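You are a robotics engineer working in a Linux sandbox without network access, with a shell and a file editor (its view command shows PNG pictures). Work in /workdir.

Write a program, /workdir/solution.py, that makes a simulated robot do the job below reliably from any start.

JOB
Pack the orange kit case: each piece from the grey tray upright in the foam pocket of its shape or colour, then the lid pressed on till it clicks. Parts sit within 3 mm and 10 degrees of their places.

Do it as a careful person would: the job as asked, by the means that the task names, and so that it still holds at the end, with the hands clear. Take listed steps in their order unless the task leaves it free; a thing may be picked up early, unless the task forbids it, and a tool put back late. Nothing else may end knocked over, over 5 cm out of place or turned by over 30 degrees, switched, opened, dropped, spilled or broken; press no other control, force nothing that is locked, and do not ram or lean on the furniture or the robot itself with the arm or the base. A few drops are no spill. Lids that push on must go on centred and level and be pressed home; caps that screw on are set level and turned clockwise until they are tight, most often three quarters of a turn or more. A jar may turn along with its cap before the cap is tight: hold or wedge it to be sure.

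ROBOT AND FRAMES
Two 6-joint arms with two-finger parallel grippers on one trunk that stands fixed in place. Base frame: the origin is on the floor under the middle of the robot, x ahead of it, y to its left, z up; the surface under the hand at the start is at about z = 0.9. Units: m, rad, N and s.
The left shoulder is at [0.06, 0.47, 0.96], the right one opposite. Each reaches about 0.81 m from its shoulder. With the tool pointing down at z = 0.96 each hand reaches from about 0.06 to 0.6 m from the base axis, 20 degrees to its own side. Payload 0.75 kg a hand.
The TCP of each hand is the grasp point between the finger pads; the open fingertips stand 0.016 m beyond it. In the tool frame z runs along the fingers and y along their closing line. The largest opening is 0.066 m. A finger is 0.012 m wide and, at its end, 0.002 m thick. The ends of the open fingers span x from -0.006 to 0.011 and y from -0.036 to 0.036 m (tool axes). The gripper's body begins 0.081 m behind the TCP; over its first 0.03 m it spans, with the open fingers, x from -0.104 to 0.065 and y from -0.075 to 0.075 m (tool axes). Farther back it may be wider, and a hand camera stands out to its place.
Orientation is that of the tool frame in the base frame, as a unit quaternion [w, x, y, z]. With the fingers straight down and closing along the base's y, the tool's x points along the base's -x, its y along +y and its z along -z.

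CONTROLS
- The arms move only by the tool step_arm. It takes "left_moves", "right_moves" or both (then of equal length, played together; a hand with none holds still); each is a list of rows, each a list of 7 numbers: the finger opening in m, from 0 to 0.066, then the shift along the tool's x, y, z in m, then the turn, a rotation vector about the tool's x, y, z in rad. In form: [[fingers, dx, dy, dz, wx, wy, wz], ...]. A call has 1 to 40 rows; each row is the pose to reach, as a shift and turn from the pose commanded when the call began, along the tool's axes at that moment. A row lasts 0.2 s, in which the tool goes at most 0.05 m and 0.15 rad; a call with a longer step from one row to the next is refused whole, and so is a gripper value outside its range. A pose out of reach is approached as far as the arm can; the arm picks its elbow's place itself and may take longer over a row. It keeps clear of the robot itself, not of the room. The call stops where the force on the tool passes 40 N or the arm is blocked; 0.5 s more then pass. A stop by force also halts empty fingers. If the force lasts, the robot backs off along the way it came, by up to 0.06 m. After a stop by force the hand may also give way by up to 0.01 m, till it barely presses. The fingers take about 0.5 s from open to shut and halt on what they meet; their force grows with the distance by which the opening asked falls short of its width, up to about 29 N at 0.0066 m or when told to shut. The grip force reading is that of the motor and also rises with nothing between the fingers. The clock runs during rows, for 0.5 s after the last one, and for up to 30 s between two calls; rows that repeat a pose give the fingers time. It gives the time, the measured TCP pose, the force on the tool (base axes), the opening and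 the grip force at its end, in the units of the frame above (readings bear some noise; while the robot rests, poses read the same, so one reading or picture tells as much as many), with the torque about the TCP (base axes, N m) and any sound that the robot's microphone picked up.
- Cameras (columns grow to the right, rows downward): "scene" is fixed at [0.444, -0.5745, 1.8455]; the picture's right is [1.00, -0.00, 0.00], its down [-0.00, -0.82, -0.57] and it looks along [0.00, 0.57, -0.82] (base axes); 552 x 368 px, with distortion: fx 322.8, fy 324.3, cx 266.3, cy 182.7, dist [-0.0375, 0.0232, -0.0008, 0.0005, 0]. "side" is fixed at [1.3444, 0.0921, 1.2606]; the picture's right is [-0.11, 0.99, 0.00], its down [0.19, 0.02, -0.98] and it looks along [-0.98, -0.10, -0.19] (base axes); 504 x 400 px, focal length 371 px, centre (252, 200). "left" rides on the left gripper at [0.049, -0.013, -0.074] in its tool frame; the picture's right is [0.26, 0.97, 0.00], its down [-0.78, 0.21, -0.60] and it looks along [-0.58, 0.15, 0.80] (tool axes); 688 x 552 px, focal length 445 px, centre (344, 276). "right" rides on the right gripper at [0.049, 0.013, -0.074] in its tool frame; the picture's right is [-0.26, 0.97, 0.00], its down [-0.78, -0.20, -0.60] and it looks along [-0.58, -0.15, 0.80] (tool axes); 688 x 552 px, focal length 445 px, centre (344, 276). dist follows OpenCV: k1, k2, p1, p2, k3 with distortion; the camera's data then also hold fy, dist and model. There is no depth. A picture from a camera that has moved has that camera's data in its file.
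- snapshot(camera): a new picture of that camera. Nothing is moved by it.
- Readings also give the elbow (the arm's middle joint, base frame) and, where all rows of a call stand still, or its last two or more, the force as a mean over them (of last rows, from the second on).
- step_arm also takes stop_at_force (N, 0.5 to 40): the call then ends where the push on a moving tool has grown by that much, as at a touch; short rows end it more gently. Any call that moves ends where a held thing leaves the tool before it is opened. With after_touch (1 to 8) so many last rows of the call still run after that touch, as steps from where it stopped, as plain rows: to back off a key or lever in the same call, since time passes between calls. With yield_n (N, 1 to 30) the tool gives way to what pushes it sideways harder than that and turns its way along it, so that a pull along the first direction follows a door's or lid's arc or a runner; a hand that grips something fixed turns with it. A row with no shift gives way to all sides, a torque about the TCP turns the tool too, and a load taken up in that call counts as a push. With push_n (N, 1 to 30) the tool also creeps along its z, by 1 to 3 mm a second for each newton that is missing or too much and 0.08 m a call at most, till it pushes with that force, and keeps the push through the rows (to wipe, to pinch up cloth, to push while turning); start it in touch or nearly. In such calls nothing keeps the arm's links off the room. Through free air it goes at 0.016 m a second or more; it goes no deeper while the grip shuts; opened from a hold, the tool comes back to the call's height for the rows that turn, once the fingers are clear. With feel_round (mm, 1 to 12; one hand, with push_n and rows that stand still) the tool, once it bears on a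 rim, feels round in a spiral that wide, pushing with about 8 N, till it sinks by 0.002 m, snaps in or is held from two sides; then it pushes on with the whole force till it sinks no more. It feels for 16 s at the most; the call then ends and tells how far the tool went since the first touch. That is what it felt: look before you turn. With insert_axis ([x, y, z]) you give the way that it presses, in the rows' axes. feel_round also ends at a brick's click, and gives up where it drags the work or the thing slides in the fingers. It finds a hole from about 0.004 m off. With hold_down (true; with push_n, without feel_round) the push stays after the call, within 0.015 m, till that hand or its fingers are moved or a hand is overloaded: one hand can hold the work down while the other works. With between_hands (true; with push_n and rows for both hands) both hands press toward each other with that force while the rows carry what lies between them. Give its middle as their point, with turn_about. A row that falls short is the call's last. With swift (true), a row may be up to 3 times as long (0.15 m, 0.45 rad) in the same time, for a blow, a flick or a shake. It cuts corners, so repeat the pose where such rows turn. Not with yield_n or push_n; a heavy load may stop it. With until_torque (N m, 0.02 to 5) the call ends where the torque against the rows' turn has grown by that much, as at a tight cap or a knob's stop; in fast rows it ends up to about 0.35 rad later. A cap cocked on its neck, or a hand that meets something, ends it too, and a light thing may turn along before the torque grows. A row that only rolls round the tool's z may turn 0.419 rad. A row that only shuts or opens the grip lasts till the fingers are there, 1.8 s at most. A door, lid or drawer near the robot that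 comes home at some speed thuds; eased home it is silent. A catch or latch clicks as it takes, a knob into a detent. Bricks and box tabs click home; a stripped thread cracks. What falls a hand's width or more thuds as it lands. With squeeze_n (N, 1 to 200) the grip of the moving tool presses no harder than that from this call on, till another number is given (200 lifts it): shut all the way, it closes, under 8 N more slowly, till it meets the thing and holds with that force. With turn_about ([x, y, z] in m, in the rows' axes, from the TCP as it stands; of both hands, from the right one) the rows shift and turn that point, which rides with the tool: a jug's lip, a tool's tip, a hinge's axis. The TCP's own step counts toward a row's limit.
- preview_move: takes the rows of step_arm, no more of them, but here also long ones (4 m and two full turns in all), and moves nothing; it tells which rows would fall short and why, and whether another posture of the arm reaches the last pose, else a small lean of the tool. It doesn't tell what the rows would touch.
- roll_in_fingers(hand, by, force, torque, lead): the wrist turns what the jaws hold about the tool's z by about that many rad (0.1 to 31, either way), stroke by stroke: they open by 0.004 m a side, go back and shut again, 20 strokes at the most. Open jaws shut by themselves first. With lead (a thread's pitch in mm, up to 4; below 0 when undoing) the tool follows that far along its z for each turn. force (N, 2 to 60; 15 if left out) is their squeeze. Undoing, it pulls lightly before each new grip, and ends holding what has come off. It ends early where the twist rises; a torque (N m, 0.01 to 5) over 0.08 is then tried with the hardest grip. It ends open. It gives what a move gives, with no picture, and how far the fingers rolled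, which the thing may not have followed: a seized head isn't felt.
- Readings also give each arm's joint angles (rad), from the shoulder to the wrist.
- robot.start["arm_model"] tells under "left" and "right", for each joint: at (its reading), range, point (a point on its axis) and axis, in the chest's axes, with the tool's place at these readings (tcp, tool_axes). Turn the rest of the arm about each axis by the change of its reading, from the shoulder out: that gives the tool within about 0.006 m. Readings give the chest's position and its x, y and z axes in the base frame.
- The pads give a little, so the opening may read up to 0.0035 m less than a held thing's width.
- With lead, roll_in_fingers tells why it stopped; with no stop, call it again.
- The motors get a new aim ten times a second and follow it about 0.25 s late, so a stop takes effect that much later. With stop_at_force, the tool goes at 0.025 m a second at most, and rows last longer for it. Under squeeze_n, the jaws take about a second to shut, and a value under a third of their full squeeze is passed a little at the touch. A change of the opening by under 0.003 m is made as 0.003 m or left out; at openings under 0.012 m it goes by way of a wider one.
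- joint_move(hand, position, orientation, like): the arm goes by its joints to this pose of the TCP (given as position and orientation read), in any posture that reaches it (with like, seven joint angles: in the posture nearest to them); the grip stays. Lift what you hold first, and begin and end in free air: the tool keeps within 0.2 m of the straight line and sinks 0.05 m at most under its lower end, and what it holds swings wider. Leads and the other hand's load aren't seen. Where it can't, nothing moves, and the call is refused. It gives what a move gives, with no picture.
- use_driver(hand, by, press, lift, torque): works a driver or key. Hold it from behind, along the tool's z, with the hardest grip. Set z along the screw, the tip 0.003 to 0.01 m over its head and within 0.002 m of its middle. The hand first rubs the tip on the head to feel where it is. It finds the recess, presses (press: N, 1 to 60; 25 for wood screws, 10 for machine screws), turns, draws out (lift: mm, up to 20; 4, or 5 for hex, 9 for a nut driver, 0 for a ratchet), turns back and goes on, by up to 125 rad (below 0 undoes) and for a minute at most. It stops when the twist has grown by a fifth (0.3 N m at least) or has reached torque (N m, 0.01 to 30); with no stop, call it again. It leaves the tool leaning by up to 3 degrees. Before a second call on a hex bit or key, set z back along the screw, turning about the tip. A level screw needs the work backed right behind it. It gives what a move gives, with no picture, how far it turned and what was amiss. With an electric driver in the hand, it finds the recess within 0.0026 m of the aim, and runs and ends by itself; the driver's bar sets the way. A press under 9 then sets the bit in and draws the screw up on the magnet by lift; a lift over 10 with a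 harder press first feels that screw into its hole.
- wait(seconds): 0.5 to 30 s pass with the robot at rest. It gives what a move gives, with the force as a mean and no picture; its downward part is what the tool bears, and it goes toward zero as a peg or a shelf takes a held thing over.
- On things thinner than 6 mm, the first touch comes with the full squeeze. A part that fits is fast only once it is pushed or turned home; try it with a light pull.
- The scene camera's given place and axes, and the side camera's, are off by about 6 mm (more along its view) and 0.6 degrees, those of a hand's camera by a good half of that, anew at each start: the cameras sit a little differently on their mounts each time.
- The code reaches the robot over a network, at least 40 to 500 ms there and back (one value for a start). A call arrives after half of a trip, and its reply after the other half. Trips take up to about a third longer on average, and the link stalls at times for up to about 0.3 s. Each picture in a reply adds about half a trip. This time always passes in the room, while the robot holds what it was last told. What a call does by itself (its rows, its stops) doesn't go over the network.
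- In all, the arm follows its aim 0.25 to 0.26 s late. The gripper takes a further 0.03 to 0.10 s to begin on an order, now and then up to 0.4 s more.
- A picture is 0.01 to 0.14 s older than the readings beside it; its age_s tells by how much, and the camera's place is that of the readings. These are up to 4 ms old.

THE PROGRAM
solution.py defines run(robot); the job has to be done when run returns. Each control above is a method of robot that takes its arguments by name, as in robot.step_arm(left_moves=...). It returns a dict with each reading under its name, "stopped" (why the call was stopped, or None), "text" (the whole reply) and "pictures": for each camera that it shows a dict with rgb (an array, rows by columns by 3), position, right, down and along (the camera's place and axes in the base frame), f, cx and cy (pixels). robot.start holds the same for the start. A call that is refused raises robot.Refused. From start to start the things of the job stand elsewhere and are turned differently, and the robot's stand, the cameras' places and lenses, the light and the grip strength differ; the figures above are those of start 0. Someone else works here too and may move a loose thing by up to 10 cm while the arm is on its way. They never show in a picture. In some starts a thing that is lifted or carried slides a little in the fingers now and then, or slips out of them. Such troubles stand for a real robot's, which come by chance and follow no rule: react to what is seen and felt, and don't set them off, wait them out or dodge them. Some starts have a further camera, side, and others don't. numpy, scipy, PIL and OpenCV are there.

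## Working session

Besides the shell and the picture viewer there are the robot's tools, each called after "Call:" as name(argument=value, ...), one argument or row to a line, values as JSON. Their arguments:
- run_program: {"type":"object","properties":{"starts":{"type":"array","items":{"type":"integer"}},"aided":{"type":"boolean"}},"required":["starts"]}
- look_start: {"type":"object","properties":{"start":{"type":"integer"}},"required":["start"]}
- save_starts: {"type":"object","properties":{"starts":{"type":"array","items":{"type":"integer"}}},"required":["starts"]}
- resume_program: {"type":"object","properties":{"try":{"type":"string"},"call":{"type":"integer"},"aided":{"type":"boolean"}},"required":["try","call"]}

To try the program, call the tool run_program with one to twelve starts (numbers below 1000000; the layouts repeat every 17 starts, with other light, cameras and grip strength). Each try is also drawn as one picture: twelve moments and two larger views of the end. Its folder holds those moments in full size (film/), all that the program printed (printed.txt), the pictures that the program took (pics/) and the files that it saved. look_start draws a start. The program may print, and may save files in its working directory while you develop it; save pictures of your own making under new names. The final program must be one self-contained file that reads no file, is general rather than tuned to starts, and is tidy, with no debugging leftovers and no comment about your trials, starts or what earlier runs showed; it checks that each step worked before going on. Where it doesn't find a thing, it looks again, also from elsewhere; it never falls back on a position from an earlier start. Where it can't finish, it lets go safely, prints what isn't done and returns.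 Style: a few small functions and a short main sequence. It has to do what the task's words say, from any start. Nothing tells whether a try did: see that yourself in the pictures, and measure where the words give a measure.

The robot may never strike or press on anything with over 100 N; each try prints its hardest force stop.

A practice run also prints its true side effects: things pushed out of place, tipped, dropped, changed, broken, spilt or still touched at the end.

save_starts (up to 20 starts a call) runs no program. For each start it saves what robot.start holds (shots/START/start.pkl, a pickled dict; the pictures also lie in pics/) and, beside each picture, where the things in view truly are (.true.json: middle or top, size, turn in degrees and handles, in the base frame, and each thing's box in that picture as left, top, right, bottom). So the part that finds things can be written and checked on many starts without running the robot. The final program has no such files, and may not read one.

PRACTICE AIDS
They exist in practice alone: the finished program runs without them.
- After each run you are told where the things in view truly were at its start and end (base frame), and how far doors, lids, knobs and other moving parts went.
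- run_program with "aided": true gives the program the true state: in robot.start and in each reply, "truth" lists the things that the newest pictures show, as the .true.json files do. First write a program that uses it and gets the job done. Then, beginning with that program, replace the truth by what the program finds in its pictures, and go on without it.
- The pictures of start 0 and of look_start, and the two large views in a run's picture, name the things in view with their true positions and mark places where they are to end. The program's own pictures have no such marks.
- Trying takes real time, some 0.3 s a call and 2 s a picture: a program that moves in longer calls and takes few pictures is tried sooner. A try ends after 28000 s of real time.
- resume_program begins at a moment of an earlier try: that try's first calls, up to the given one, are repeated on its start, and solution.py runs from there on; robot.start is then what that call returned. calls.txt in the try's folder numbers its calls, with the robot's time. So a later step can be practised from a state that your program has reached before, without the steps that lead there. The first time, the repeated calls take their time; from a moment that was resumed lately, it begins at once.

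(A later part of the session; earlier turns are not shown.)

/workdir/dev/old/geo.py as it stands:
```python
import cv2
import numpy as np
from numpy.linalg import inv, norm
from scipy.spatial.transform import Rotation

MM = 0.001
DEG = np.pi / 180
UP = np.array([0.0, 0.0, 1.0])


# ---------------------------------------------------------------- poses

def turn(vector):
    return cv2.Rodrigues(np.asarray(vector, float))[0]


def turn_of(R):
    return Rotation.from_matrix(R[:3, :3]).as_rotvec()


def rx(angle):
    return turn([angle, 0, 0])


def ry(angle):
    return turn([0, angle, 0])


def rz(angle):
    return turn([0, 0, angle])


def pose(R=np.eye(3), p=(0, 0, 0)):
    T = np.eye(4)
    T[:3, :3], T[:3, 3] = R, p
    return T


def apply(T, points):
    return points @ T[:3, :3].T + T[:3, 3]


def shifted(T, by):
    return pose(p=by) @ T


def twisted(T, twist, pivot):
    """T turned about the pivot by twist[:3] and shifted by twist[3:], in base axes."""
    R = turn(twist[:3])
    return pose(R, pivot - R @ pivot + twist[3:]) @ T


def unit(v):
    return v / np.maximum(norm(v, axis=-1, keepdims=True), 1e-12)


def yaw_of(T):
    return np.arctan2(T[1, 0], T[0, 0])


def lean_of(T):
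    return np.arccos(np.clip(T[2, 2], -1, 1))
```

```bash
cd /workdir/src; cat head.txt geo.py shape.py things.py see.py
```

```text
"""Pack the orange kit case and press its lid on.

The hand cameras find each thing by fitting its known shape to the edges in their pictures. Both arms are first
calibrated on the case. Each piece is then picked, lowered into its pocket and checked there; last, the lid is hooked
over the foam while the other hand watches, and pressed down until it clicks.
"""
import copy
import re
from collections import namedtuple
from contextlib import suppress

import cv2
import numpy as np
from numpy.linalg import inv, norm
from scipy.optimize import least_squares
from scipy.spatial.transform import Rotation

MM = 0.001
DEG = np.pi / 180
UP = np.array([0.0, 0.0, 1.0])
TABLE = 0.9


# ---------------------------------------------------------------- poses

def turn(vector):
    return cv2.Rodrigues(np.asarray(vector, float))[0]


def turn_of(R):
    return Rotation.from_matrix(R[:3, :3]).as_rotvec()


def rx(angle):
    return turn([angle, 0, 0])


def ry(angle):
    return turn([0, angle, 0])


def rz(angle):
    return turn([0, 0, angle])


def pose(R=np.eye(3), p=(0, 0, 0)):
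    T = np.eye(4)
    T[:3, :3], T[:3, 3] = R, p
    return T


def apply(T, points):
    return points @ T[:3, :3].T + T[:3, 3]


def shifted(T, by):
    return pose(p=by) @ T


def twisted(T, twist, pivot):
    """T turned about the pivot by twist[:3] and shifted by twist[3:], in base axes."""
    R = turn(twist[:3])
    return pose(R, pivot - R @ pivot + twist[3:]) @ T


def twist_between(A, B, pivot):
    """The twist about the pivot that takes A to B."""
    D = B @ inv(A)
    return np.r_[turn_of(D), apply(D, pivot) - pivot]


def unit(v):
    return v / np.maximum(norm(v, axis=-1, keepdims=True), 1e-12)


def yaw_of(T):
    return np.arctan2(T[1, 0], T[0, 0])


def lean_of(T):
    return np.arccos(np.clip(T[2, 2], -1, 1))


def levelled(T, height=None):
    return pose(rz(yaw_of(T)), [T[0, 3], T[1, 3], T[2, 3] if height is None else height])
from geo import *
# ---------------------------------------------------------------- shapes

COLOURS = ["red", "blue", "green", "yellow", "brass", "orange", "black", "foam", "white", "grey"]


def outline(size, at=(0, 0), inset=0.0):
    """Corners of a circle (one number: its diameter) or of a rectangle, in mm."""
    if np.isscalar(size):
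        a = np.arange(32) * np.pi / 16
        return np.c_[np.cos(a), np.sin(a)] * (size / 2 - inset) * 1.003 + at
    return np.array([[1, 1], [-1, 1], [-1, -1], [1, -1]]) * (np.array(size) / 2 - inset) + at


class Solid:
    """A convex prism between two polygons (mm), grown by a bevel; flat ones are mere marks."""

    def __init__(self, colour, foot, top, bevel=0.0):
        self.colour, self.bevel = colour, bevel * MM
        self.foot, self.top = foot * MM, top * MM
        self.flat = np.allclose(foot, top)
        along = np.roll(self.top, -1, 0) - self.top
        self.cap = unit(np.cross(along[0], along[1]))
        self.sides = unit(np.cross(along, self.cap if self.flat else self.top - self.foot))
        self.normals = np.vstack([self.sides, self.cap, -self.cap])
        self.corners = np.vstack([self.foot, self.top])
        self.offsets = (self.corners @ self.normals.T).max(0) + 0.55 * self.bevel

    def edges(self, spacing):
        """Rows of point, direction, both faces' normals, sharpness, bevel and colour along the edges."""
        rows, n = [], len(self.top)
        for i in range(n):
            side = self.sides[i]
            lines = [(self.top[i], self.top[(i + 1) % n], self.cap, side, True)]
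            if not self.flat:
                lines += [(self.foot[i], self.foot[(i + 1) % n], -self.cap, side, True),
                          (self.foot[i], self.top[i], self.sides[i - 1], side, n < 8)]
            for a, b, one, other, sharp in lines:
                count = int(norm(b - a) / spacing + 0.7071) or 1
                rest = [*unit(b - a), *one, *other, -1 if self.flat else sharp, self.bevel, COLOURS.index(self.colour)]
                rows += [[*(a + (b - a) * (k + 0.5) / count), *rest] for k in range(count)]
        return rows


def prism(colour, size, z0, z1=None, at=(0, 0), bevel=0.0, top=None, axes=np.eye(3)):
    ends = [(size, z0 + bevel), (top or size, z0 if z1 is None else z1 - bevel)]
    foot, head = (np.insert(outline(s, at, bevel), 2, z, axis=1) @ axes.T for s, z in ends)
    return Solid(colour, foot, head, bevel)


class Shape:
    """What a thing looks like: solids in its own frame, whose origin is the middle of its foot."""

    def __init__(self, solids, spacing=1.5):
        self.solids = [s for s in solids if not s.flat]
        self.edges = np.array([row for s in solids for row in s.edges(spacing * MM)])
        self.corners = np.vstack([s.corners for s in self.solids])
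        self.centre = (self.corners.min(0) + self.corners.max(0)) / 2
        self.radius = norm(self.corners - self.centre, axis=1).max() + 2 * MM

    def contour(self, eye):
        """Points on the edges that an eye sees, their outward normals, colours, and which are creases."""
        e = self.edges
        ray = unit(e[:, :3] - eye)
        one, other = (ray * e[:, 6:9]).sum(1) < 0, (ray * e[:, 9:12]).sum(1) < 0
        crease = one & other & (e[:, 12] > 0)
        keep = np.where(e[:, 12] < 0, one, (one != other) | crease)
        e, ray, crease = e[keep], ray[keep], crease[keep]
        middle = unit(e[:, 6:9] * (e[:, 12:13] >= 0) + e[:, 9:12])
        out = unit(np.cross(e[:, 3:6], ray))
        out *= np.where((out * middle).sum(1) < 0, -1, 1)[:, None]
        points = e[:, :3] + e[:, 13:14] * np.where(crease[:, None], middle, out)
        seen = ~self.hides(eye, points)
        return points[seen], out[seen], e[seen, 14].astype(int), crease[seen]

    def hides(self, eye, points, grow=-0.3 * MM):
        """Which points lie behind or inside this shape, seen from the eye."""
        hidden = np.zeros(len(points), bool)
        near = np.flatnonzero(norm(np.cross(unit(points - eye), self.centre - eye), axis=1) < self.radius)
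        for solid in self.solids if len(near) else ():
            rate = (points[near] - eye) @ solid.normals.T
            t = (solid.offsets + grow - solid.normals @ eye) / np.where(rate == 0, 1e-12, rate)
            enter, leave = np.where(rate < 0, t, 0).max(1), np.where(rate >= 0, t, 1).min(1)
            hidden[near] |= enter < np.minimum(leave, 1)
        return hidden

    def distance(self, points):
        """How far points in the shape's frame are from it, its solids taken as boxes and cylinders."""
        nearest = np.full(len(points), np.inf)
        for solid in self.solids:
            low, high = solid.corners.min(0) - solid.bevel, solid.corners.max(0) + solid.bevel
            off = abs(points - (low + high) / 2)
            if len(solid.top) > 4 and solid.cap[2] > 0.9:
                off[:, :2] = norm(off[:, :2], axis=1, keepdims=True) * [1, 0]
            off -= (high - low) / 2
            nearest = np.minimum(nearest, norm(np.maximum(off, 0), axis=1) + np.minimum(off.max(1), 0))
        return nearest
from shape import *
# ---------------------------------------------------------------- the kit (sizes in mm)

FOAM_TOP, POCKET_FLOOR, LID_SEAT = 30, 10, 24
STANDING = np.eye(3)
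FALLEN = [ry(lean * DEG) for lean in (90, 70, 110, 45, 22, 180)]
ROLLED = [rx(lean * DEG) for lean in (90, 60, 25)]


class Kind:
    """A sort of thing.

    folds: how often it looks alike in a full turn (24 for round things); rests: how it may lie if not upright;
    marks: patches that give it away, as colour, place and size; grips: yaw, width and place.
    """

    def __init__(self, name, solids, folds, rests, marks, grips=(), spacing=1.5):
        self.name, self.shape, self.folds = name, Shape(solids, spacing), folds
        self.rests, self.marks, self.grips = rests, marks, grips

    def resting(self, rest, yaw, floor):
        low = min((s.corners @ rest[2]).min() - s.bevel for s in self.shape.solids)
        return pose(rz(yaw) @ rest, [0, 0, floor - low])


def transmitter(name, colour):
    solids = [prism("black", 23, 0, 12.6, bevel=1), prism("grey", 24, 11.6, 25, bevel=0.7),
              prism(colour, 20.8, 24, 46.5, bevel=1.5), prism("black", 11.7, 45.5, 52, bevel=1)]
    return Kind(name, solids, 24, FALLEN, [(colour, (0, 0, 36), 22)], [(0, 21, (0, 0, 36))])


def case_solids():
    def patch(colour, size, x, y):
        return prism(colour, size, FOAM_TOP, at=(x, y))

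    half = np.array([[56, -14], [56, 14], [26, 14], [26, 21], [-26, 21], [-26, 14]])
    cross = np.insert(np.vstack([half, -half]) + [-48, 38], 2, FOAM_TOP, axis=1)
    return [prism("orange", (236, 150), 0, LID_SEAT, bevel=1), prism("foam", (228, 142), 23, FOAM_TOP, bevel=0.4),
            patch("black", 35.8, -90, -30), patch("black", 35.8, -42, -30), patch("black", (24, 24), 90, -30),
            patch("red", 34.2, 4, -30), patch("foam", 27.7, 4, -30), patch("red", (40.2, 11.2), 4, -58),
            patch("blue", 34.2, 47, -30), patch("foam", 27.7, 47, -30), patch("blue", (40.2, 11.2), 47, -58),
            Solid("black", cross, cross), patch("black", (38, 22), 42, 38), patch("black", 30.8, 90, 38)]


def meter_solids():
    def tube(colour, diameter, x0, x1, bevel):
        return prism(colour, diameter, x0, x1, at=(-13, 0), bevel=bevel, axes=ry(90 * DEG))

    return [prism("black", (49.5, 39.5), 0, 46, bevel=1.5), prism("white", (38, 18), 46, at=(0, 4)),
            tube("brass", 22, -42.5, 42.5, 0), tube("blue", 26, 42.5, 55, 1), tube("blue", 26, -55, -42.5, 1)]


CASE = Kind("case", case_solids(), 1, [],
            [("red", (4, -50, 30), 27), ("blue", (47, -50, 30), 27), ("foam", (0, 0, 30), 180)], spacing=2.5)
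LID = Kind("lid", [prism("orange", (236, 150), 0, 46, bevel=0.5), prism("black", (89.6, 13.6), 60, 72, bevel=2),
                   *(prism("black", (12, 13.8), 46, 61, at=(x, 0), bevel=0.5) for x in (-39, 39))],
           2, [], [("black", (0, 0, 64), 42), ("orange", (0, 0, 40), 200)],
           [(0, 14, (x, 0, 65)) for x in (0, -10, -20)], spacing=3)
METER = Kind("meter", meter_solids(), 2, ROLLED + FALLEN[4:],
             [("blue", (49, 0, 13), 20), ("blue", (-49, 0, 13), 20)], [(0, 40, (0, 0, 35)), (90, 50, (0, 0, 38))])
BATTERY = Kind("battery", [prism("green", (36, 20), 0, 50, bevel=1.5)], 2, ROLLED + FALLEN[:5],
               [("green", (0, 0, 25), 38)], [(0, 20, (0, 0, 37)), (90, 36, (0, 0, 37))])
BOTTLE = Kind("sealant", [prism("yellow", 29, 0, 35.6, bevel=1), prism("white", 29.4, 9, 26.7),
                          prism("yellow", 28, 35.1, 42, top=16), prism("white", 16, 41, 52, bevel=1)],
              24, FALLEN, [("yellow", (0, 0, 35), 22)], [(0, 29, (0, 0, 29))])
RADIO = Kind("radio", [prism("white", (22, 22), 0, 45, bevel=1.5), prism("black", 8, 44, 53, bevel=1)],
             4, FALLEN, [("black", (0, 0, 49), 9), ("white", (0, 0, 23), 32)], [(0, 22, (0, 0, 35))])
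UNION = Kind("union", [prism("brass", 34.2, 0, 14.5, bevel=1), prism("brass", 25.8, 12.5, 16.5, bevel=0.7),
                       prism("brass", 20.6, 14.5, 46, bevel=0.5), prism("black", 15, 46)],
             24, FALLEN, [("brass", (0, 0, 18), 34)], [(0, 21, (0, 0, 35))])
HOT, COLD = transmitter("hot transmitter", "red"), transmitter("cold transmitter", "blue")

POCKETS = [(METER, -48, 38), (BATTERY, 42, 38), (BOTTLE, 90, 38),
           (HOT, 4, -30), (COLD, 47, -30), (RADIO, 90, -30), (UNION, -42, -30), (UNION, -90, -30)]
from things import *
# ---------------------------------------------------------------- seeing

Match = namedtuple("Match", "T quality count information")


def step(x, low, high):
    return np.clip((x - low) / (high - low), 0, 1)


def colour_maps(rgb):
    """How well each pixel agrees with each of COLOURS, from 0 to 1; last, with brass and the glints on it."""
    hue, saturation, value = cv2.split(cv2.cvtColor(rgb, cv2.COLOR_RGB2HSV))
    saturation *= value / (value + 12)
    vivid, tinted, pale = step(saturation, 0.3, 0.48), step(saturation, 0.19, 0.34), step(saturation, 0.36, 0.2)

    def near(centre, width):
        return step(abs((hue - centre + 180) % 360 - 180), width + 7, width)

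    brass, dull = near(31, 11) * tinted, step(saturation, 0.5, 0.3)
    glints = 0.8 * step(value, 205, 240) * cv2.dilate(brass, np.ones((21, 21)))
    black = np.maximum(dull * step(value, 110, 50), step(value, 65, 40))
    return [near(0, 9) * vivid, near(218, 16) * vivid, near(138, 18) * tinted, near(50, 7) * vivid, brass,
            near(19, 8) * vivid, black, dull * step(value, 130, 85),
            pale * step(value, 70, 120), pale * step(value, 30, 60), np.maximum(brass, glints)]


def balanced(rgb):
    """The picture with the cast of its bright, pale parts taken out."""
    some = rgb[::4, ::4].reshape(-1, 3)
    high, low = some.max(1), some.min(1)
    pale = some[(high < 252) & (low > 110) & (high - low < 0.2 * high)]
    if len(pale) < 200:
        return rgb
    white = np.median(pale[pale.sum(1) >= np.percentile(pale.sum(1), 60)], axis=0)
    return rgb * (white.mean() / white)


def sample(image, at):
    flat = at.astype(np.float32).reshape(-1, at.shape[-2], 2)
    values = cv2.remap(image, flat, None, cv2.INTER_LINEAR, borderMode=cv2.BORDER_REPLICATE)
    return values.reshape(at.shape[:-1] + image.shape[2:])


class View:
    """One picture, with the camera's pose T and a mask of the pixels that the fingers leave free."""

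    def __init__(self, picture):
        self.f, self.centre = picture["f"], np.array([picture["cx"], picture["cy"]]) - 0.5
        axes = np.c_[picture["right"], picture["down"], picture["along"]]
        self.T = pose(Rotation.from_matrix(axes).as_matrix(), picture["position"])
        self.picture, rgb = picture, picture["rgb"]
        if "dist" in picture:
            K = np.array([[self.f, 0, self.centre[0]], [0, self.f, self.centre[1]], [0, 0, 1]])
            lens = K.copy()
            lens[1, 1] = picture.get("fy", self.f)
            rgb = cv2.undistort(rgb, lens, np.asarray(picture["dist"], float), None, K)
        rgb = balanced(rgb.astype(np.float32))
        self.blurred = {s: cv2.GaussianBlur(rgb, (0, 0), 0.7 * s) for s in (1, 2, 4)}
        self.colours = (255 * np.array(colour_maps(self.blurred[1]))).astype(np.uint8)
        self.free = np.zeros(rgb.shape[:2], np.uint8)
        self.free[3:-3, 3:-3] = 1

    def placed(self, T):
        """The same picture, taken as seen from the camera pose T."""
        view = copy.copy(self)
        view.T = T
        return view

    def pixels(self, points):
        local = apply(inv(self.T), points)
        return local[..., :2] / np.maximum(local[..., 2:], 0.004) * self.f + self.centre

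    def point_at(self, pixel, height):
        ray = self.T[:3, :3] @ np.append((pixel - self.centre) / self.f, 1)
        return self.T[:3, 3] + ray * (height - self.T[2, 3]) / min(ray[2], -0.01)

    def is_free(self, pixels):
        inside = np.clip(pixels + 0.5, 0, np.array(self.free.shape[::-1]) - 1).astype(int)
        return self.free[inside[..., 1], inside[..., 0]] > 0

    def cover(self, corners, margin):
        hull = cv2.convexHull(self.pixels(corners).astype(np.int32))
        cv2.fillConvexPoly(self.free, hull, 0)
        cv2.polylines(self.free, [hull], True, 0, 2 * margin)

    def contour(self, shape, T, others=()):
        """The visible edge points of a shape at pose T: places, pixels, pixel normals, colours, creases."""
        eye = self.T[:3, 3]
        points, out, colour, crease = shape.contour(apply(inv(T), eye))
        points, out = apply(T, points), out @ T[:3, :3].T
        pixels = self.pixels(points)
        seen = self.is_free(pixels)
        for other, at in others:
            back, grow = inv(at), 2 * MM if other.radius < 0.1 else -0.8 * MM
            seen[seen] = ~other.hides(apply(back, eye), apply(back, points[seen]), grow)
        normals = unit((out @ self.T[:3, :3])[:, :2])
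        return points[seen], pixels[seen], normals[seen], colour[seen], crease[seen]

    def edge_strength(self, at, normals, colour, crease, scale):
        """The contrast across edges at these pixels, and how well the colours beside them agree."""
        image, across = self.blurred[scale], normals[:, None] * scale
        change = sample(image, at + 0.7 * across) - sample(image, at - 0.7 * across)
        dark = ((colour == COLOURS.index("black")) | (colour == COLOURS.index("foam"))) & ~crease
        contrast = np.where(dark[:, None], np.maximum(change.sum(-1), 0) / 3 ** 0.5, norm(change, axis=-1))
        layers = self.colours.reshape(-1, self.free.shape[1])
        at, across = np.clip(at, 0, np.array(self.free.shape[::-1]) - 1), normals[:, None] * (1.5 + scale)
        shiny = np.where(colour == COLOURS.index("brass"), len(COLOURS), colour)
        inside, outside = (sample(layers, at + side * across + layer[:, None, None] * [0, len(self.free)]) / 255
                           for side, layer in ((-1, shiny), (1, colour)))
        vivid = (colour < COLOURS.index("black")) & ~crease
        return contrast, inside * (1 - 0.8 * outside * vivid[:, None])


def edge_score(contrast, agreement):
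    return contrast / (contrast + 10) * (0.15 + 0.85 * agreement)


def best_shift(view, contour, reach, scale):
    """The shift in the picture, within reach, at which a contour matches best, and its score."""
    _, pixels, normals, colour, crease = (x[::len(contour[0]) // 100 + 1] for x in contour)
    line = np.arange(-(reach // scale), reach // scale + 1) * scale
    shifts = np.stack(np.meshgrid(line, line), -1).reshape(-1, 2)
    at = pixels[:, None] + shifts
    scores = edge_score(*view.edge_strength(at, normals, colour, crease, scale))
    score = np.where(view.is_free(at), scores, 0.2).mean(0) * (1 - 0.1 * (shifts ** 2).sum(1) / reach ** 2)
    return shifts[score.argmax()], score.max()


def nearest_edges(view, contour, reach, scale):
    """For each contour point: how far along its normal the edge lies, and how sure that is."""
    _, pixels, normals, colour, crease = contour
    line = np.arange(-reach, reach + 0.1, scale / 2)
    at = pixels[:, None] + normals[:, None] * line[:, None]
    contrast, agreement = view.edge_strength(at, normals, colour, crease, scale)
    left, middle, right = contrast[:, :-2], contrast[:, 1:-1], contrast[:, 2:]
    score = edge_score(middle, agreement[:, 1:-1]) * (middle >= left) * (middle > right) * view.is_free(at[:, 1:-1])
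    best = np.arange(len(at)), (score * (1 - 0.5 * (line[1:-1] / reach) ** 2)).argmax(1)
    vertex = (right - left)[best] / np.maximum((2 * middle - left - right)[best], 1e-6) / 2
    return line[1:-1][best[1]] + np.clip(vertex, -0.5, 0.5) * scale / 2, score[best]


def edge_rows(view, contour, pivot, reach, scale):
    """For each contour point: how it moves with a twist, how far it is off, how sure that is, its weight."""
    points, _, normals, _, crease = contour
    if reach > 12:
        offset, sure = normals @ best_shift(view, contour, reach, scale)[0], np.full(len(points), 0.5)
    else:
        offset, sure = nearest_edges(view, contour, reach, scale)
    local = apply(inv(view.T), points)
    slope = np.c_[normals, -(normals * local[:, :2]).sum(1) / local[:, 2]] * view.f / local[:, 2:] @ view.T[:3, :3].T
    return np.c_[np.cross(points - pivot, slope), slope, offset, sure, np.where(crease, 0.3, 1)]


def fit(views, shape, start, spread, others=(), reach=0, pivot=None):
    """Move a shape from a start pose until its edges lie on those in the views.

    spread: how far off the start may be, as a twist about the pivot; reach: the same in pixels.
    """
    pivot = apply(start, shape.centre) if pivot is None else pivot
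    twist, T, prior = np.zeros(6), start, np.diag(np.asarray(spread, float) ** -2.0)
    coarse = [(reach, 2 if reach < 30 else 4)] * (reach > 12) + [(12, 2)] * (reach > 6)
    for width, scale in coarse + [(6, 2), (5, 1), (3.5, 1), (2.5, 1), (2.5, 1)]:
        contours = [(view, view.contour(shape, T, others)) for view in views]
        rows = [edge_rows(view, c, pivot + twist[3:], width, scale) for view, c in contours if len(c[0]) >= 12]
        if not rows:
            return Match(start, 0.0, 0, prior)
        rows = np.vstack(rows)
        J, (offset, sure, worth) = rows[:, :6], rows[:, 6:].T
        change, tolerance = np.zeros(6), 0.35 * width
        for _ in range(4):
            weight = sure * worth / (tolerance ** 2 + (offset - J @ change) ** 2)
            information = J.T * weight @ J + prior
            change = np.linalg.solve(information, J.T * weight @ offset - prior @ twist)
        twist += change
        T = twisted(start, twist, pivot)
    support = sure / (1 + ((offset - J @ change) / 1.5) ** 4)
    return Match(T, np.average(support, weights=worth), len(J), information)
```

```bash
cd /workdir/src; cat find.py arm.py calib.py plan.py
```

```text
from see import *
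# ---------------------------------------------------------------- spotting

def on_bench(point, far):
    return 0.15 < point[0] < far and abs(point[1]) < 0.68


def blobs(view, colour, size, height, far):
    """Middles of the patches of a colour that are about that large, if they lie at that height."""
    mask = cv2.morphologyEx((view.colours[COLOURS.index(colour)] > 127) * view.free, cv2.MORPH_OPEN, np.ones((2, 2)))
    _, _, stats, middles = cv2.connectedComponentsWithStats(mask)
    for area, middle in zip(stats[1:, cv2.CC_STAT_AREA], middles[1:]):
        if area > 5 and on_bench(point := view.point_at(middle, height), far):
            expected = size * view.f / norm(point - view.T[:3, 3])
            if 0.45 < area ** 0.5 / expected < 1.6:
                yield middle


def guesses(view, kind, rest, pixel, place, floor):
    """Poses of a kind in one way of resting, turned all round, that have a place of it at this pixel."""
    round_and_upright = kind.folds == 24 and rest is STANDING
    span = 360 // kind.folds if rest is STANDING and kind is not METER else 360
    for yaw in [0] if round_and_upright else range(0, span, 10 if kind.shape.radius > 0.1 else 20):
        T = kind.resting(rest, yaw * DEG, floor)
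        point = apply(T, place)
        yield shifted(T, view.point_at(pixel, point[2]) - point)


def spot(view, kind, others=(), upright=True, far=1.0):
    """The matches of a kind of thing in a view, the best first: upright on the bench, or else lying anyhow."""
    shape, matches = kind.shape, []
    rests, floor = ([STANDING], TABLE + 0.003 * (shape.radius < 0.1)) if upright else (kind.rests + [STANDING], TABLE + 0.01)
    spread = [0.02, 0.02, 0.2, 0.01, 0.01, 0.002] if upright else [0.25, 0.25, 0.25, 0.015, 0.015, 0.015]
    for colour, place, size in kind.marks:
        for pixel in blobs(view, colour, size * MM, floor + 0.03, far):
            ranked = []
            for T in (T for rest in rests for T in guesses(view, kind, rest, pixel, np.array(place) * MM, floor)):
                contour, away = view.contour(shape, T, others), norm(T[:3, 3] - view.T[:3, 3])
                if len(contour[0]) > 40:
                    reach = int(np.clip(0.3 * shape.radius * view.f / away, 6, 48))
                    shift, score = best_shift(view, contour, reach, 2 if reach < 18 else 4)
                    centre = apply(T, shape.centre)
                    ranked.append((score, shifted(T, view.point_at(view.pixels(centre) + shift, centre[2]) - centre)))
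            for score, T in sorted(ranked, key=lambda r: -r[0])[:3 if upright else 8]:
                if score > 0.2:
                    matches.append(fit([view], shape, T, spread, others, 8))
    return sorted(matches, key=lambda m: -m.quality)


def lettered_end_up(view, T):
    """A fallen battery's pose with its lettered end as its top; None if the view shows neither end."""
    face = np.array([[(x, y, 50) for x in range(-13, 14)] for y in range(-5, 6)]) * MM
    poses = [T, T @ pose(rx(np.pi), 50 * MM * UP)]
    for facing, other in (poses, poses[::-1]):
        pixels = view.pixels(apply(facing, face))
        if apply(inv(facing), view.T[:3, 3])[2] - 50 * MM > 0.3 * norm(view.T[:3, 3] - T[:3, 3]) and view.is_free(pixels).all():
            dull, bright = np.percentile(sample(view.blurred[1], pixels)[..., 0], [20, 90])
            print("DBG letters", dull, bright)
            return facing if bright - dull > 18 + 0.2 * dull else other
    return None


def bare_table(view, case):
    """Points of bare table on the robot's side of the case, each with the radius that is bare round it."""
    cell = 0.004
    x, y = np.meshgrid(np.arange(-0.26, 0, cell), np.arange(-0.26, 0.26, cell), indexing="ij")
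    points = np.stack([x + case[0, 3], y + case[1, 3], np.full(x.shape, TABLE)], -1)
    pixels = view.pixels(points)
    light = np.log(sample(view.blurred[1], pixels).min(-1) + 10)
    smooth = np.hypot(*np.gradient(light)) < 0.1
    bare = smooth & view.is_free(pixels) & (light > np.percentile(light, 85) - 0.6)
    _, patches = cv2.connectedComponents(np.pad(bare, 1).astype(np.uint8), connectivity=4)
    beside = patches[1:-1, 1:-1][(abs(x + 0.11) < 0.02) & (abs(y) < 0.1)]
    radius = cv2.distanceTransform(((patches > 0) & (patches == np.bincount(beside).argmax())).astype(np.uint8), cv2.DIST_L2, 5)
    return points[(radius := radius[1:-1, 1:-1]) > 0], radius[radius > 0] * cell
from find import *
# ---------------------------------------------------------------- the arms

SHOULDERS = {"left": np.array([0.06, 0.47, 0.96]), "right": np.array([0.06, -0.47, 0.96])}
UPPER_ARM, CRANK, FOREARM, HAND = np.hypot(0.06, 0.3), np.arctan2(0.06, 0.3), 0.3, 0.1997
JOINT_LOW = np.array([-2.2, -1.5, 0.42, -2.2, 0.3, -2.95])
JOINT_HIGH = np.array([2.2, 1.19, 2.8, 2.2, 2.05, 2.95])
STIFFNESS = np.array([240, 240, 240, 55, 55, 55])  # N m per rad
OPEN, FINGERTIP = 0.066, np.array([0.003, 0, 0.016])
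CLEAR = TABLE + 0.09


def forward(q):
    """The tool's pose from the shoulder at these six joint angles."""
    upper = rz(q[0]) @ ry(q[1])
    fore = upper @ ry(q[2] - np.pi / 2)
    R = fore @ rx(q[3]) @ ry(q[4]) @ rx(q[5]) @ ry(np.pi / 2)
    return pose(R, upper @ [0.06, 0, 0.3] + FOREARM * fore[:, 0] + HAND * R[:, 2])


def inverse(T):
    """The joint angles for one or many poses from the shoulder; the elbow is straight where they are too far."""
    wrist = T[..., :3, 3] - HAND * T[..., :3, 2]
    swing, out = np.arctan2(wrist[..., 1], wrist[..., 0]), norm(wrist[..., :2], axis=-1)
    bend = np.arccos(np.clip(((wrist ** 2).sum(-1) - UPPER_ARM ** 2 - FOREARM ** 2) / (2 * UPPER_ARM * FOREARM), -1, 1))
    lift = np.arctan2(out, wrist[..., 2]) - np.arctan2(FOREARM * np.sin(bend), UPPER_ARM + FOREARM * np.cos(bend))
    fore = Rotation.from_euler("ZY", np.c_[np.ravel(swing), np.ravel(lift + bend - np.pi / 2)])
    M = fore.inv().as_matrix().reshape(T[..., :3, :3].shape) @ T[..., :3, :3] @ ry(-np.pi / 2)
    return np.stack([swing, lift - CRANK, bend + CRANK, np.arctan2(M[..., 1, 0], -M[..., 2, 0]),
                     np.arccos(np.clip(M[..., 0, 0], -1, 1)), np.arctan2(M[..., 0, 1], M[..., 0, 2])], -1)


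def slack(q):
    return np.minimum(q - JOINT_LOW, JOINT_HIGH - q).min(-1)


def pointing(yaw, tilt, roll=0):
    """The tool's axes with the fingers down, then tilted away toward the yaw (all in degrees)."""
    return rz(yaw * DEG) @ ry(-tilt * DEG) @ np.diag([-1.0, 1, -1]) @ rz(roll * DEG)


def between(A, B, stride, swing):
    """Poses from A to B on a straight line, no farther apart than a stride and a swing."""
    shift, rotation = (B - A)[:3, 3], turn_of(inv(A) @ B)
    count = int(max(norm(shift) / stride, norm(rotation) / swing)) + 1
    return [pose(A[:3, :3] @ turn(rotation * s), A[:3, 3] + shift * s) for s in np.linspace(0, 1, count + 1)]


def finger_section(opening, side, z):
    """The four corners of a finger (mm) at a place along the tool's z."""
    stations = [-81, -50, -42, -36, -30, 16]
    x0, x1, thick = (np.interp(z, stations, x) for x in
                     ([-19, -15, -13.5, -12.3, -11.1, -1.7], [28, 30, 27, 20, 18.4, 8.3], [36, 30, 30, 21, 18.8, 0.8]))
    y0, y1 = sorted([side * opening / 2 / MM, side * (opening / 2 / MM + thick)])
    return np.array([[x1, y1, z], [x0, y1, z], [x0, y0, z], [x1, y0, z]])


def gripper_points(opening):
    """Points on the gripper's outside, in the tool's frame; the fingertips come first."""
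    sections = [finger_section(opening, side, z) for z in (16, 8, 0, -8, -16, -24, -33, -42, -54, -68) for side in (1, -1)]
    fingers = sections + [(corners[:2] + corners[:1:-1]) / 2 for corners in sections[8:]]
    rail = [(x, y, z) for x in (-25, 30) for y in range(-75, 76, 25) for z in (-81, -111)]
    ends = [(x, y, z) for x, z in ((50, -66), (65, -78), (65, -105), (-55, -81), (-80, -83), (-104, -98), (-104, -130))
            for y in (-26, -9, 9, 26)]
    wrist = [(x, y, z) for x in (-35, 35) for y in (-35, 35) for z in (-150, -200)]
    return np.vstack(fingers + [rail, ends, wrist]) * MM


def finger_shape(opening):
    shape = Shape([Solid("black", finger_section(opening, s, -30), finger_section(opening, s, 16)) for s in (1, -1)], 1)
    shape.edges = shape.edges[shape.edges[:, 2] > -29 * MM]
    return shape


class Arm:
    """One arm. It takes and gives true poses, and makes up for its joints' errors, sag and friction."""

    def __init__(self, robot, side):
        self.robot, self.side, self.shoulder = robot, side, SHOULDERS[side]
        self.errors = np.zeros(15)  # joint offsets, the shoulder's shift, the camera's twist on its mount
        self.sag, self.friction = np.array([0, 15, 10, 0, 3, 0]) * 1e-3, np.array([5, 12, 12, 4, 6, 5]) * 1e-3
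        self.opening, self.held, self.load = OPEN, None, np.zeros((0, 3))
        self.clicked = False
        self.note(robot.start, lost=True)
        self.mount = inv(shifted(forward(self.q), self.shoulder)) @ View(robot.start["pictures"][side]).T
        self.mount_readings = [np.zeros(6)]
        self.home = pose(pointing(0, 0), self.shoulder + [0.22, 0, 0.17])

    def note(self, reply, lost=False):
        w, x, y, z = reply[self.side + "_orientation"]
        self.q = inverse(pose(Rotation.from_quat([x, y, z, w]).as_matrix(), reply[self.side + "_position"] - self.shoulder))
        self.width, self.force = reply[self.side + "_gripper_width"], np.array(reply[self.side + "_ft_force"])
        self.reply = reply
        self.clicked |= bool(re.search("heard:.*(snap|click)", reply["text"]))
        if lost or reply.get("stopped"):
            self.aim, self.lost = forward(self.q - self.sag), True

    def tool_at(self, q):
        return shifted(forward(q + self.errors[:6]), self.shoulder + self.errors[6:9])

    def joints_for(self, T):
        return inverse(shifted(T, -self.shoulder - self.errors[6:9])) - self.errors[:6]

    @property
    def tool(self):
        return self.tool_at(self.q)

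    @property
    def camera(self):
        """The camera's true pose in the tool's frame."""
        return twisted(self.mount, self.errors[9:], FINGERTIP)

    def snapshot(self):
        view = View(self.robot.snapshot(camera=self.side)["pictures"][self.side])
        read = shifted(view.T, -self.shoulder)
        self.mount_readings.append(twist_between(self.mount, inv(forward(self.q)) @ read, FINGERTIP))
        mount = twisted(self.mount, np.median(self.mount_readings, axis=0), FINGERTIP)
        self.q = view.q = inverse(read @ inv(mount))
        view.T = self.camera
        for side in (1, -1):
            for ends in ((16, -36), (-38, -68)):
                view.cover(np.vstack([finger_section(self.width, side, z) for z in ends]) * MM, 9)
        view.T = self.tool @ self.camera
        return view

    def play(self, aims, **options):
        """Command these poses one after the other; False if the robot stopped short."""
        aims = [T for A, B in zip([self.aim] + aims, aims) for T in between(A, B, 0.045, 0.14)[1:]]
        while aims:
            steps = [inv(self.aim) @ T for T in aims[:40]]
            count = next((k for k, D in enumerate(steps) if norm(turn_of(D)) > 2.8), len(steps))
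            rows = [[float(x) for x in (self.opening, *D[:3, 3], *turn_of(D))] for D in steps[:count]]
            self.aim, aims = aims[count - 1], aims[count:]
            self.note(self.robot.step_arm(**{self.side + "_moves": rows}, **options))
            if self.reply["stopped"]:
                return False
        return True

    def drive(self, legs, free=True, **options):
        """Follow legs of joint angles, leading each moving joint by its friction; learn from the miss in free air."""
        aims = []
        for leg in legs:
            for k, q in enumerate(leg):
                change = leg[min(k + 3, len(leg) - 1)] - leg[max(k - 3, 0)]
                way = np.sign(change) * (abs(change) > 0.0012)
                aims.append(forward(q - self.sag + way * self.friction))
            aims.append(aims[-1])
        before = self.q
        done = self.play(aims, **options)
        if done and free:
            miss = np.clip(q - self.q, -0.03, 0.03)
            stuck = (way != 0) & (abs(self.q - before) < 0.0008)
            miss = np.where(stuck, way * np.maximum(abs(miss), 0.004), miss)
            self.sag -= miss * [0.6, 0.7, 0.7, 0.3, 0.4, 0.3]
            self.friction = np.clip(self.friction + 0.1 * way * miss, 0.003, 0.025)
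        return done

    def leg(self, A, B, stride=0.03):
        return self.joints_for(np.array(between(A, B, stride, 0.1)))

    def move(self, T, stride=0.02, **options):
        """Go to a pose on a straight line."""
        return self.drive([self.leg(self.tool, T, stride)], **options)

    def miss(self, T, point=FINGERTIP):
        """How far the arm is from a pose, at one or more points of the tool; a degree counts as half a millimetre."""
        return max(norm(apply(self.tool, point) - apply(T, point), axis=-1).max(), norm(turn_of(inv(T) @ self.tool)) / DEG * 0.5 * MM)

    def settle(self, T, within, point=FINGERTIP, tries=5):
        for _ in range(tries):
            if self.miss(T, point) < within or not self.move(T):
                break
        return self.miss(T, point) < 2 * within

    def lowest(self, T):
        return (np.vstack([gripper_points(self.opening), self.load]) @ T[..., 2, :3].T).min(0) + T[..., 2, 3]

    def raised(self, T):
        """The pose lifted clear of all things, and drawn in as far as that needs."""
        T = shifted(T, UP * max(CLEAR - self.lowest(T), 0))
        while self.joints_for(T)[2] < JOINT_LOW[2]:
            T = shifted(T, 0.004 * unit((self.shoulder - T[:3, 3]) * [1, 1, 0]))
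        return T

    def find_aim(self):
        """Make the commanded pose a known one again, after a stop or a call that chose its own way."""
        x, y, z, w = Rotation.from_matrix(self.aim[:3, :3]).as_quat().tolist()
        like = np.insert(inverse(self.aim) * ([-1, 1, 1, -1, 1, -1] if self.side == "left" else 1), 2, 0)
        with suppress(self.robot.Refused):
            self.note(self.robot.joint_move(hand=self.side, position=(self.aim[:3, 3] + self.shoulder).tolist(),
                                            orientation=[w, x, y, z], like=like.tolist()))
            self.lost = False

    def travel(self, T):
        """Go to a pose by way of free air: up, over and down."""
        if self.lost:
            self.move(self.raised(shifted(self.tool, 0.01 * UP)), free=False)
            self.find_aim()
        start, end = self.raised(self.tool), self.raised(T)
        a, b = self.joints_for(start), self.joints_for(end)
        count = int(max(norm(turn_of(inv(start) @ end)) / 0.12, abs(b - a)[:3].max() / 0.06, norm(b - a) / 0.16)) + 2
        over = self.joints_for(np.array([self.raised(self.tool_at(q)) for q in np.linspace(a, b, count)]))
        up, down = self.leg(self.tool, start, 0.025), self.leg(end, T, 0.025)
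        return self.drive([leg for leg in (up, over, down) if leg is over or norm(leg[-1] - leg[0]) > 0.004])

    def bear(self, q, force):
        """From these joint angles, bear straight down with about this force on what the tool rests on."""
        levers = np.array([(forward(q + 1e-4 * joint) - forward(q))[2, 3] / 1e-4 for joint in np.eye(6)])
        return self.play([forward(q - self.sag - force * levers / STIFFNESS)] * 3)

    def grip(self, opening):
        self.opening, self.held, self.load = min(opening, OPEN), None, np.zeros((0, 3))
        self.play([self.aim])

    def hold(self, thing, held):
        """Note that a thing has this pose in the tool's frame."""
        self.held, self.load, thing.T = held, apply(held, thing.kind.shape.corners), self.tool @ held

    def viewpoints(self, target, distance, floor=CLEAR):
        """Tool poses in reach, with their joint angles, at which the camera has the target between the fingers."""
        bearing = np.arctan2(*(target - self.shoulder)[1::-1]) / DEG
        place = apply(self.camera, distance * unit(np.array([0, -0.26, 1])))
        poses = np.array([pose(R, target - R @ place) for R in (
            pointing(bearing + yaw, tilt, roll) for yaw in (-60, -30, 0, 30, 60) for tilt in (-25, -10, 5, 20, 35, 50)
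            for roll in (-150, -100, -60, -25, 0, 25, 60, 100, 150))])
        q, steepness = self.joints_for(poses), unit(poses[:, :3, :3] @ (self.camera[:3, 3] - place))[:, 2]
        good = (slack(q) > 0.04) & (self.lowest(poses) > floor) & (steepness > 0.55)
        return poses[good], q[good]
from arm import *
# ---------------------------------------------------------------- calibration

ERROR_SPREAD = np.array([0.03] * 6 + [0.005] * 3 + [0.006] * 3 + [0.003] * 3)


def finger_shift(arm, views):
    """How far the camera sits off its mount, from where it sees the open fingers."""
    blend = np.mean([view.picture["rgb"] for view in views], axis=0)
    view = View({**views[0].picture, "rgb": blend}).placed(arm.mount)
    matches = [fit([view], finger_shape(OPEN), pose(p=[0, 0, z]), [1e-4] * 3 + [0.004] * 3, reach=44)
               for z in (-0.008, -0.004, 0, 0.004, 0.008)]
    return -max(matches, key=lambda m: m.quality).T[:3, 3]


def solve_errors(arm, sights, case, case_spread, shift=None):
    """Set the arm's errors, and give the case's pose, so that all sights of the case agree; also their scatter."""
    middle, spread = np.zeros(15), ERROR_SPREAD.copy()
    if shift is not None:
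        middle[12:], spread[12:] = shift, 0.6 * MM

    def misses(x):
        arm.errors = middle + x[:15] * spread
        at = twisted(case, np.array([0, 0, 4 * x[15], x[16], x[17], 0]) * case_spread, case[:3, 3])
        return at, np.ravel([weight @ twist_between(at, arm.tool_at(q) @ arm.camera @ seen, at[:3, 3])
                             for q, seen, weight in sights])

    at, left = misses(least_squares(lambda x: np.r_[misses(x)[1], x], np.zeros(18)).x)
    return at, np.sqrt(np.mean(left ** 2))


def sight_case(view, case, sure):
    """The case in a view from an arm whose errors are not yet known."""
    loose = [0.04] * 3 + [0.01] * 3
    match = fit([view], CASE.shape, case, loose, reach=20 if sure else 60, pivot=view.T[:3, 3])
    if match.quality < 0.55:
        match = max([match] + spot(view, CASE), key=lambda m: m.quality)
    return fit([view], CASE.shape, match.T, loose, reach=12)


def calibrate(arm, case, case_spread):
    """Look at the case in very different postures and work out the arm's errors. Gives the case's pose, or None."""
    poses, joints = (np.concatenate(x) for x in zip(*(
        arm.viewpoints(apply(case, CASE.shape.centre), distance, CLEAR + 0.04) for distance in (0.24, 0.32))))
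    chosen = [norm(joints - np.median(joints, axis=0), axis=1).argmin()]
    while len(chosen) < 6:
        chosen.append(norm((joints[:, None] - joints[chosen]) * [3, 2, 2, 1, 2, 0.7], axis=2).min(1).argmax())
    sights, views, at = [], [], case
    while chosen:
        chosen.sort(key=lambda k: -norm(joints[k] - arm.q))
        arm.travel(poses[chosen.pop()])
        views.append(view := arm.snapshot())
        match = sight_case(view, at, len(sights) > 2)
        if match.quality > 0.55 and match.count > 120:
            scatter = inv(match.information) + np.diag([0.0007] * 3 + [0.0002] * 3) ** 2
            sights.append((view.q, inv(view.T) @ match.T, np.linalg.cholesky(inv(scatter)).T))
            at, _ = solve_errors(arm, sights, case, case_spread)
    if len(sights) < 4:
        return None
    at, scatter = solve_errors(arm, sights, case, case_spread, finger_shift(arm, views))
    print("DBG calibrate", arm.side, len(sights), round(scatter, 2), arm.errors[:6] / DEG, arm.errors[6:9] / MM, arm.errors[9:12] / DEG, arm.errors[12:] / MM, finger_shift(arm, views) / MM, at[:2, 3] / MM)
    return at if scatter < 2.5 else None
from calib import *
# ---------------------------------------------------------------- planning

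Grasp = namedtuple("Grasp", "T width cost")
Hop = namedtuple("Hop", "arm pick place width last cost")
PLAY = 0.007


def grasps(kind):
    """The ways to hold a kind of thing: the tool's pose in its frame, the width between the pads, a cost."""
    found = []
    for yaw, width, place in kind.grips:
        for slant in range(-135, 136, 5) if kind is not LID else range(-20, 70, 5):
            for depth in (0.004, 0.011):
                R = pointing(yaw, slant)
                cost = 0.2 * (slant < 0) + 1.0 * (depth > 0.005) + abs(place[0]) / 15
                found.append(Grasp(pose(R, np.array(place) * MM - R @ [FINGERTIP[0], 0, depth]), width * MM, cost))
    return found


def clearance(points, obstacles):
    """The distance from each point to the nearest obstacle, up to 2 cm."""
    gap = np.full(points.shape[:-1], 0.02)
    for shape, T in obstacles:
        near = norm(points - apply(T, shape.centre), axis=-1) < shape.radius + 0.02
        gap[near] = np.minimum(gap[near], shape.distance(apply(inv(T), points[near])))
    return gap


def room_for(tools, opening, kind, T, obstacles, frontier):
    """The room to spare round the gripper at each tool pose; beyond the frontier, unknown things may stand."""
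    local = gripper_points(opening)
    points = np.einsum("nij,kj->nki", tools[:, :3, :3], local) + tools[:, None, :3, 3]
    tips = local[:, 2] > 0
    floor = np.where(tips, apply(T, kind.shape.corners)[:, 2].min(), TABLE + 0.01)
    unknown = (points[..., 0] > max(frontier, T[0, 3] + 0.05)) | (abs(points[..., 1]) > max(0.55, abs(T[1, 3]) + 0.05))
    gap = np.minimum(points[..., 2] - np.where(unknown, TABLE + 0.07, floor), clearance(points, obstacles))
    gap = np.minimum(gap, clearance(points, [(kind.shape, T)]) + np.where(local[:, 2] > -0.025, 0.005, 0.002))
    return (gap - np.where(tips, 0.002, 0.006)).min(1)


def reach_costs(arm, kind, T, lift, obstacles, frontier, leeway):
    """For each grasp of a thing at pose T: what it costs this arm at best, and the tool's pose then."""
    choices = grasps(kind)
    turns = np.array([pose(rz(2 * np.pi * k / kind.folds)) for k in range(kind.folds)])
    tools = (T @ turns)[:, None] @ np.array([g.T for g in choices])
    q = arm.joints_for(tools)
    spare = np.minimum(slack(q), slack(arm.joints_for(shifted(tools, lift * UP))))
    cost = 0.06 / (abs(spare) + 0.04) + 0.15 * q[..., 3] ** 2 + 0.05 * q[..., 5] ** 2 + (tools[..., 2, 1] / 0.2) ** 2
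    tilt = np.arccos(np.clip(-tools[..., 2, 2], -1, 1)) / (45 * DEG)
    cost += 0.5 * tilt ** 2 + 0.6 * tilt ** 4
    cost[(spare < 0) | (tools[..., 2, 2] > -0.3) | (abs(tools[..., 2, 1]) > 0.3)] = np.inf
    for width in {g.width for g in choices}:
        test = np.isfinite(cost) & [g.width == width for g in choices]
        room = room_for(tools[test], min(width + 2 * PLAY, OPEN), kind, T, obstacles, frontier) + leeway
        cost[test] += np.where(room > 0, 0.008 / (abs(room) + 0.002), np.inf)
    best = cost.argmin(0), np.arange(len(choices))
    return cost[best] + [g.cost / 2 for g in choices], tools[best]


def plan(arms, kind, start, goals, stops, obstacles, frontier, leeway=0):
    """The first hop of the cheapest way from start to a goal, setting the thing down at stops where that helps."""
    states, choices = [start] + goals + stops, grasps(kind)
    lifts = [0.04] + [0.055 if kind is not LID else 0.04] * len(goals) + [0.03] * len(stops)
    costs, tools = zip(*(reach_costs(arm, kind, T, lift, obstacles, frontier, leeway)
                         for T, lift in zip(states, lifts) for arm in arms))
    costs = np.reshape(costs, (len(states), -1))
    hops = (costs[:, None] + costs).min(2) + 3
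    np.fill_diagonal(hops, np.inf)
    to_go = np.array([np.inf] + [0] * len(goals) + [np.inf] * len(stops))
    for _ in range(2):
        to_go = np.minimum(to_go, (hops + to_go).min(1))
    to = (hops[0] + to_go).argmin()
    if np.isinf(total := hops[0, to] + to_go[to]):
        return None
    arm, grasp = divmod((costs[0] + costs[to]).argmin(), len(choices))
    pick, place = tools[arm][grasp], tools[to * len(arms) + arm][grasp]
    return Hop(arms[arm], pick, place @ inv(pick) @ start, choices[grasp].width, to <= len(goals), total)
```

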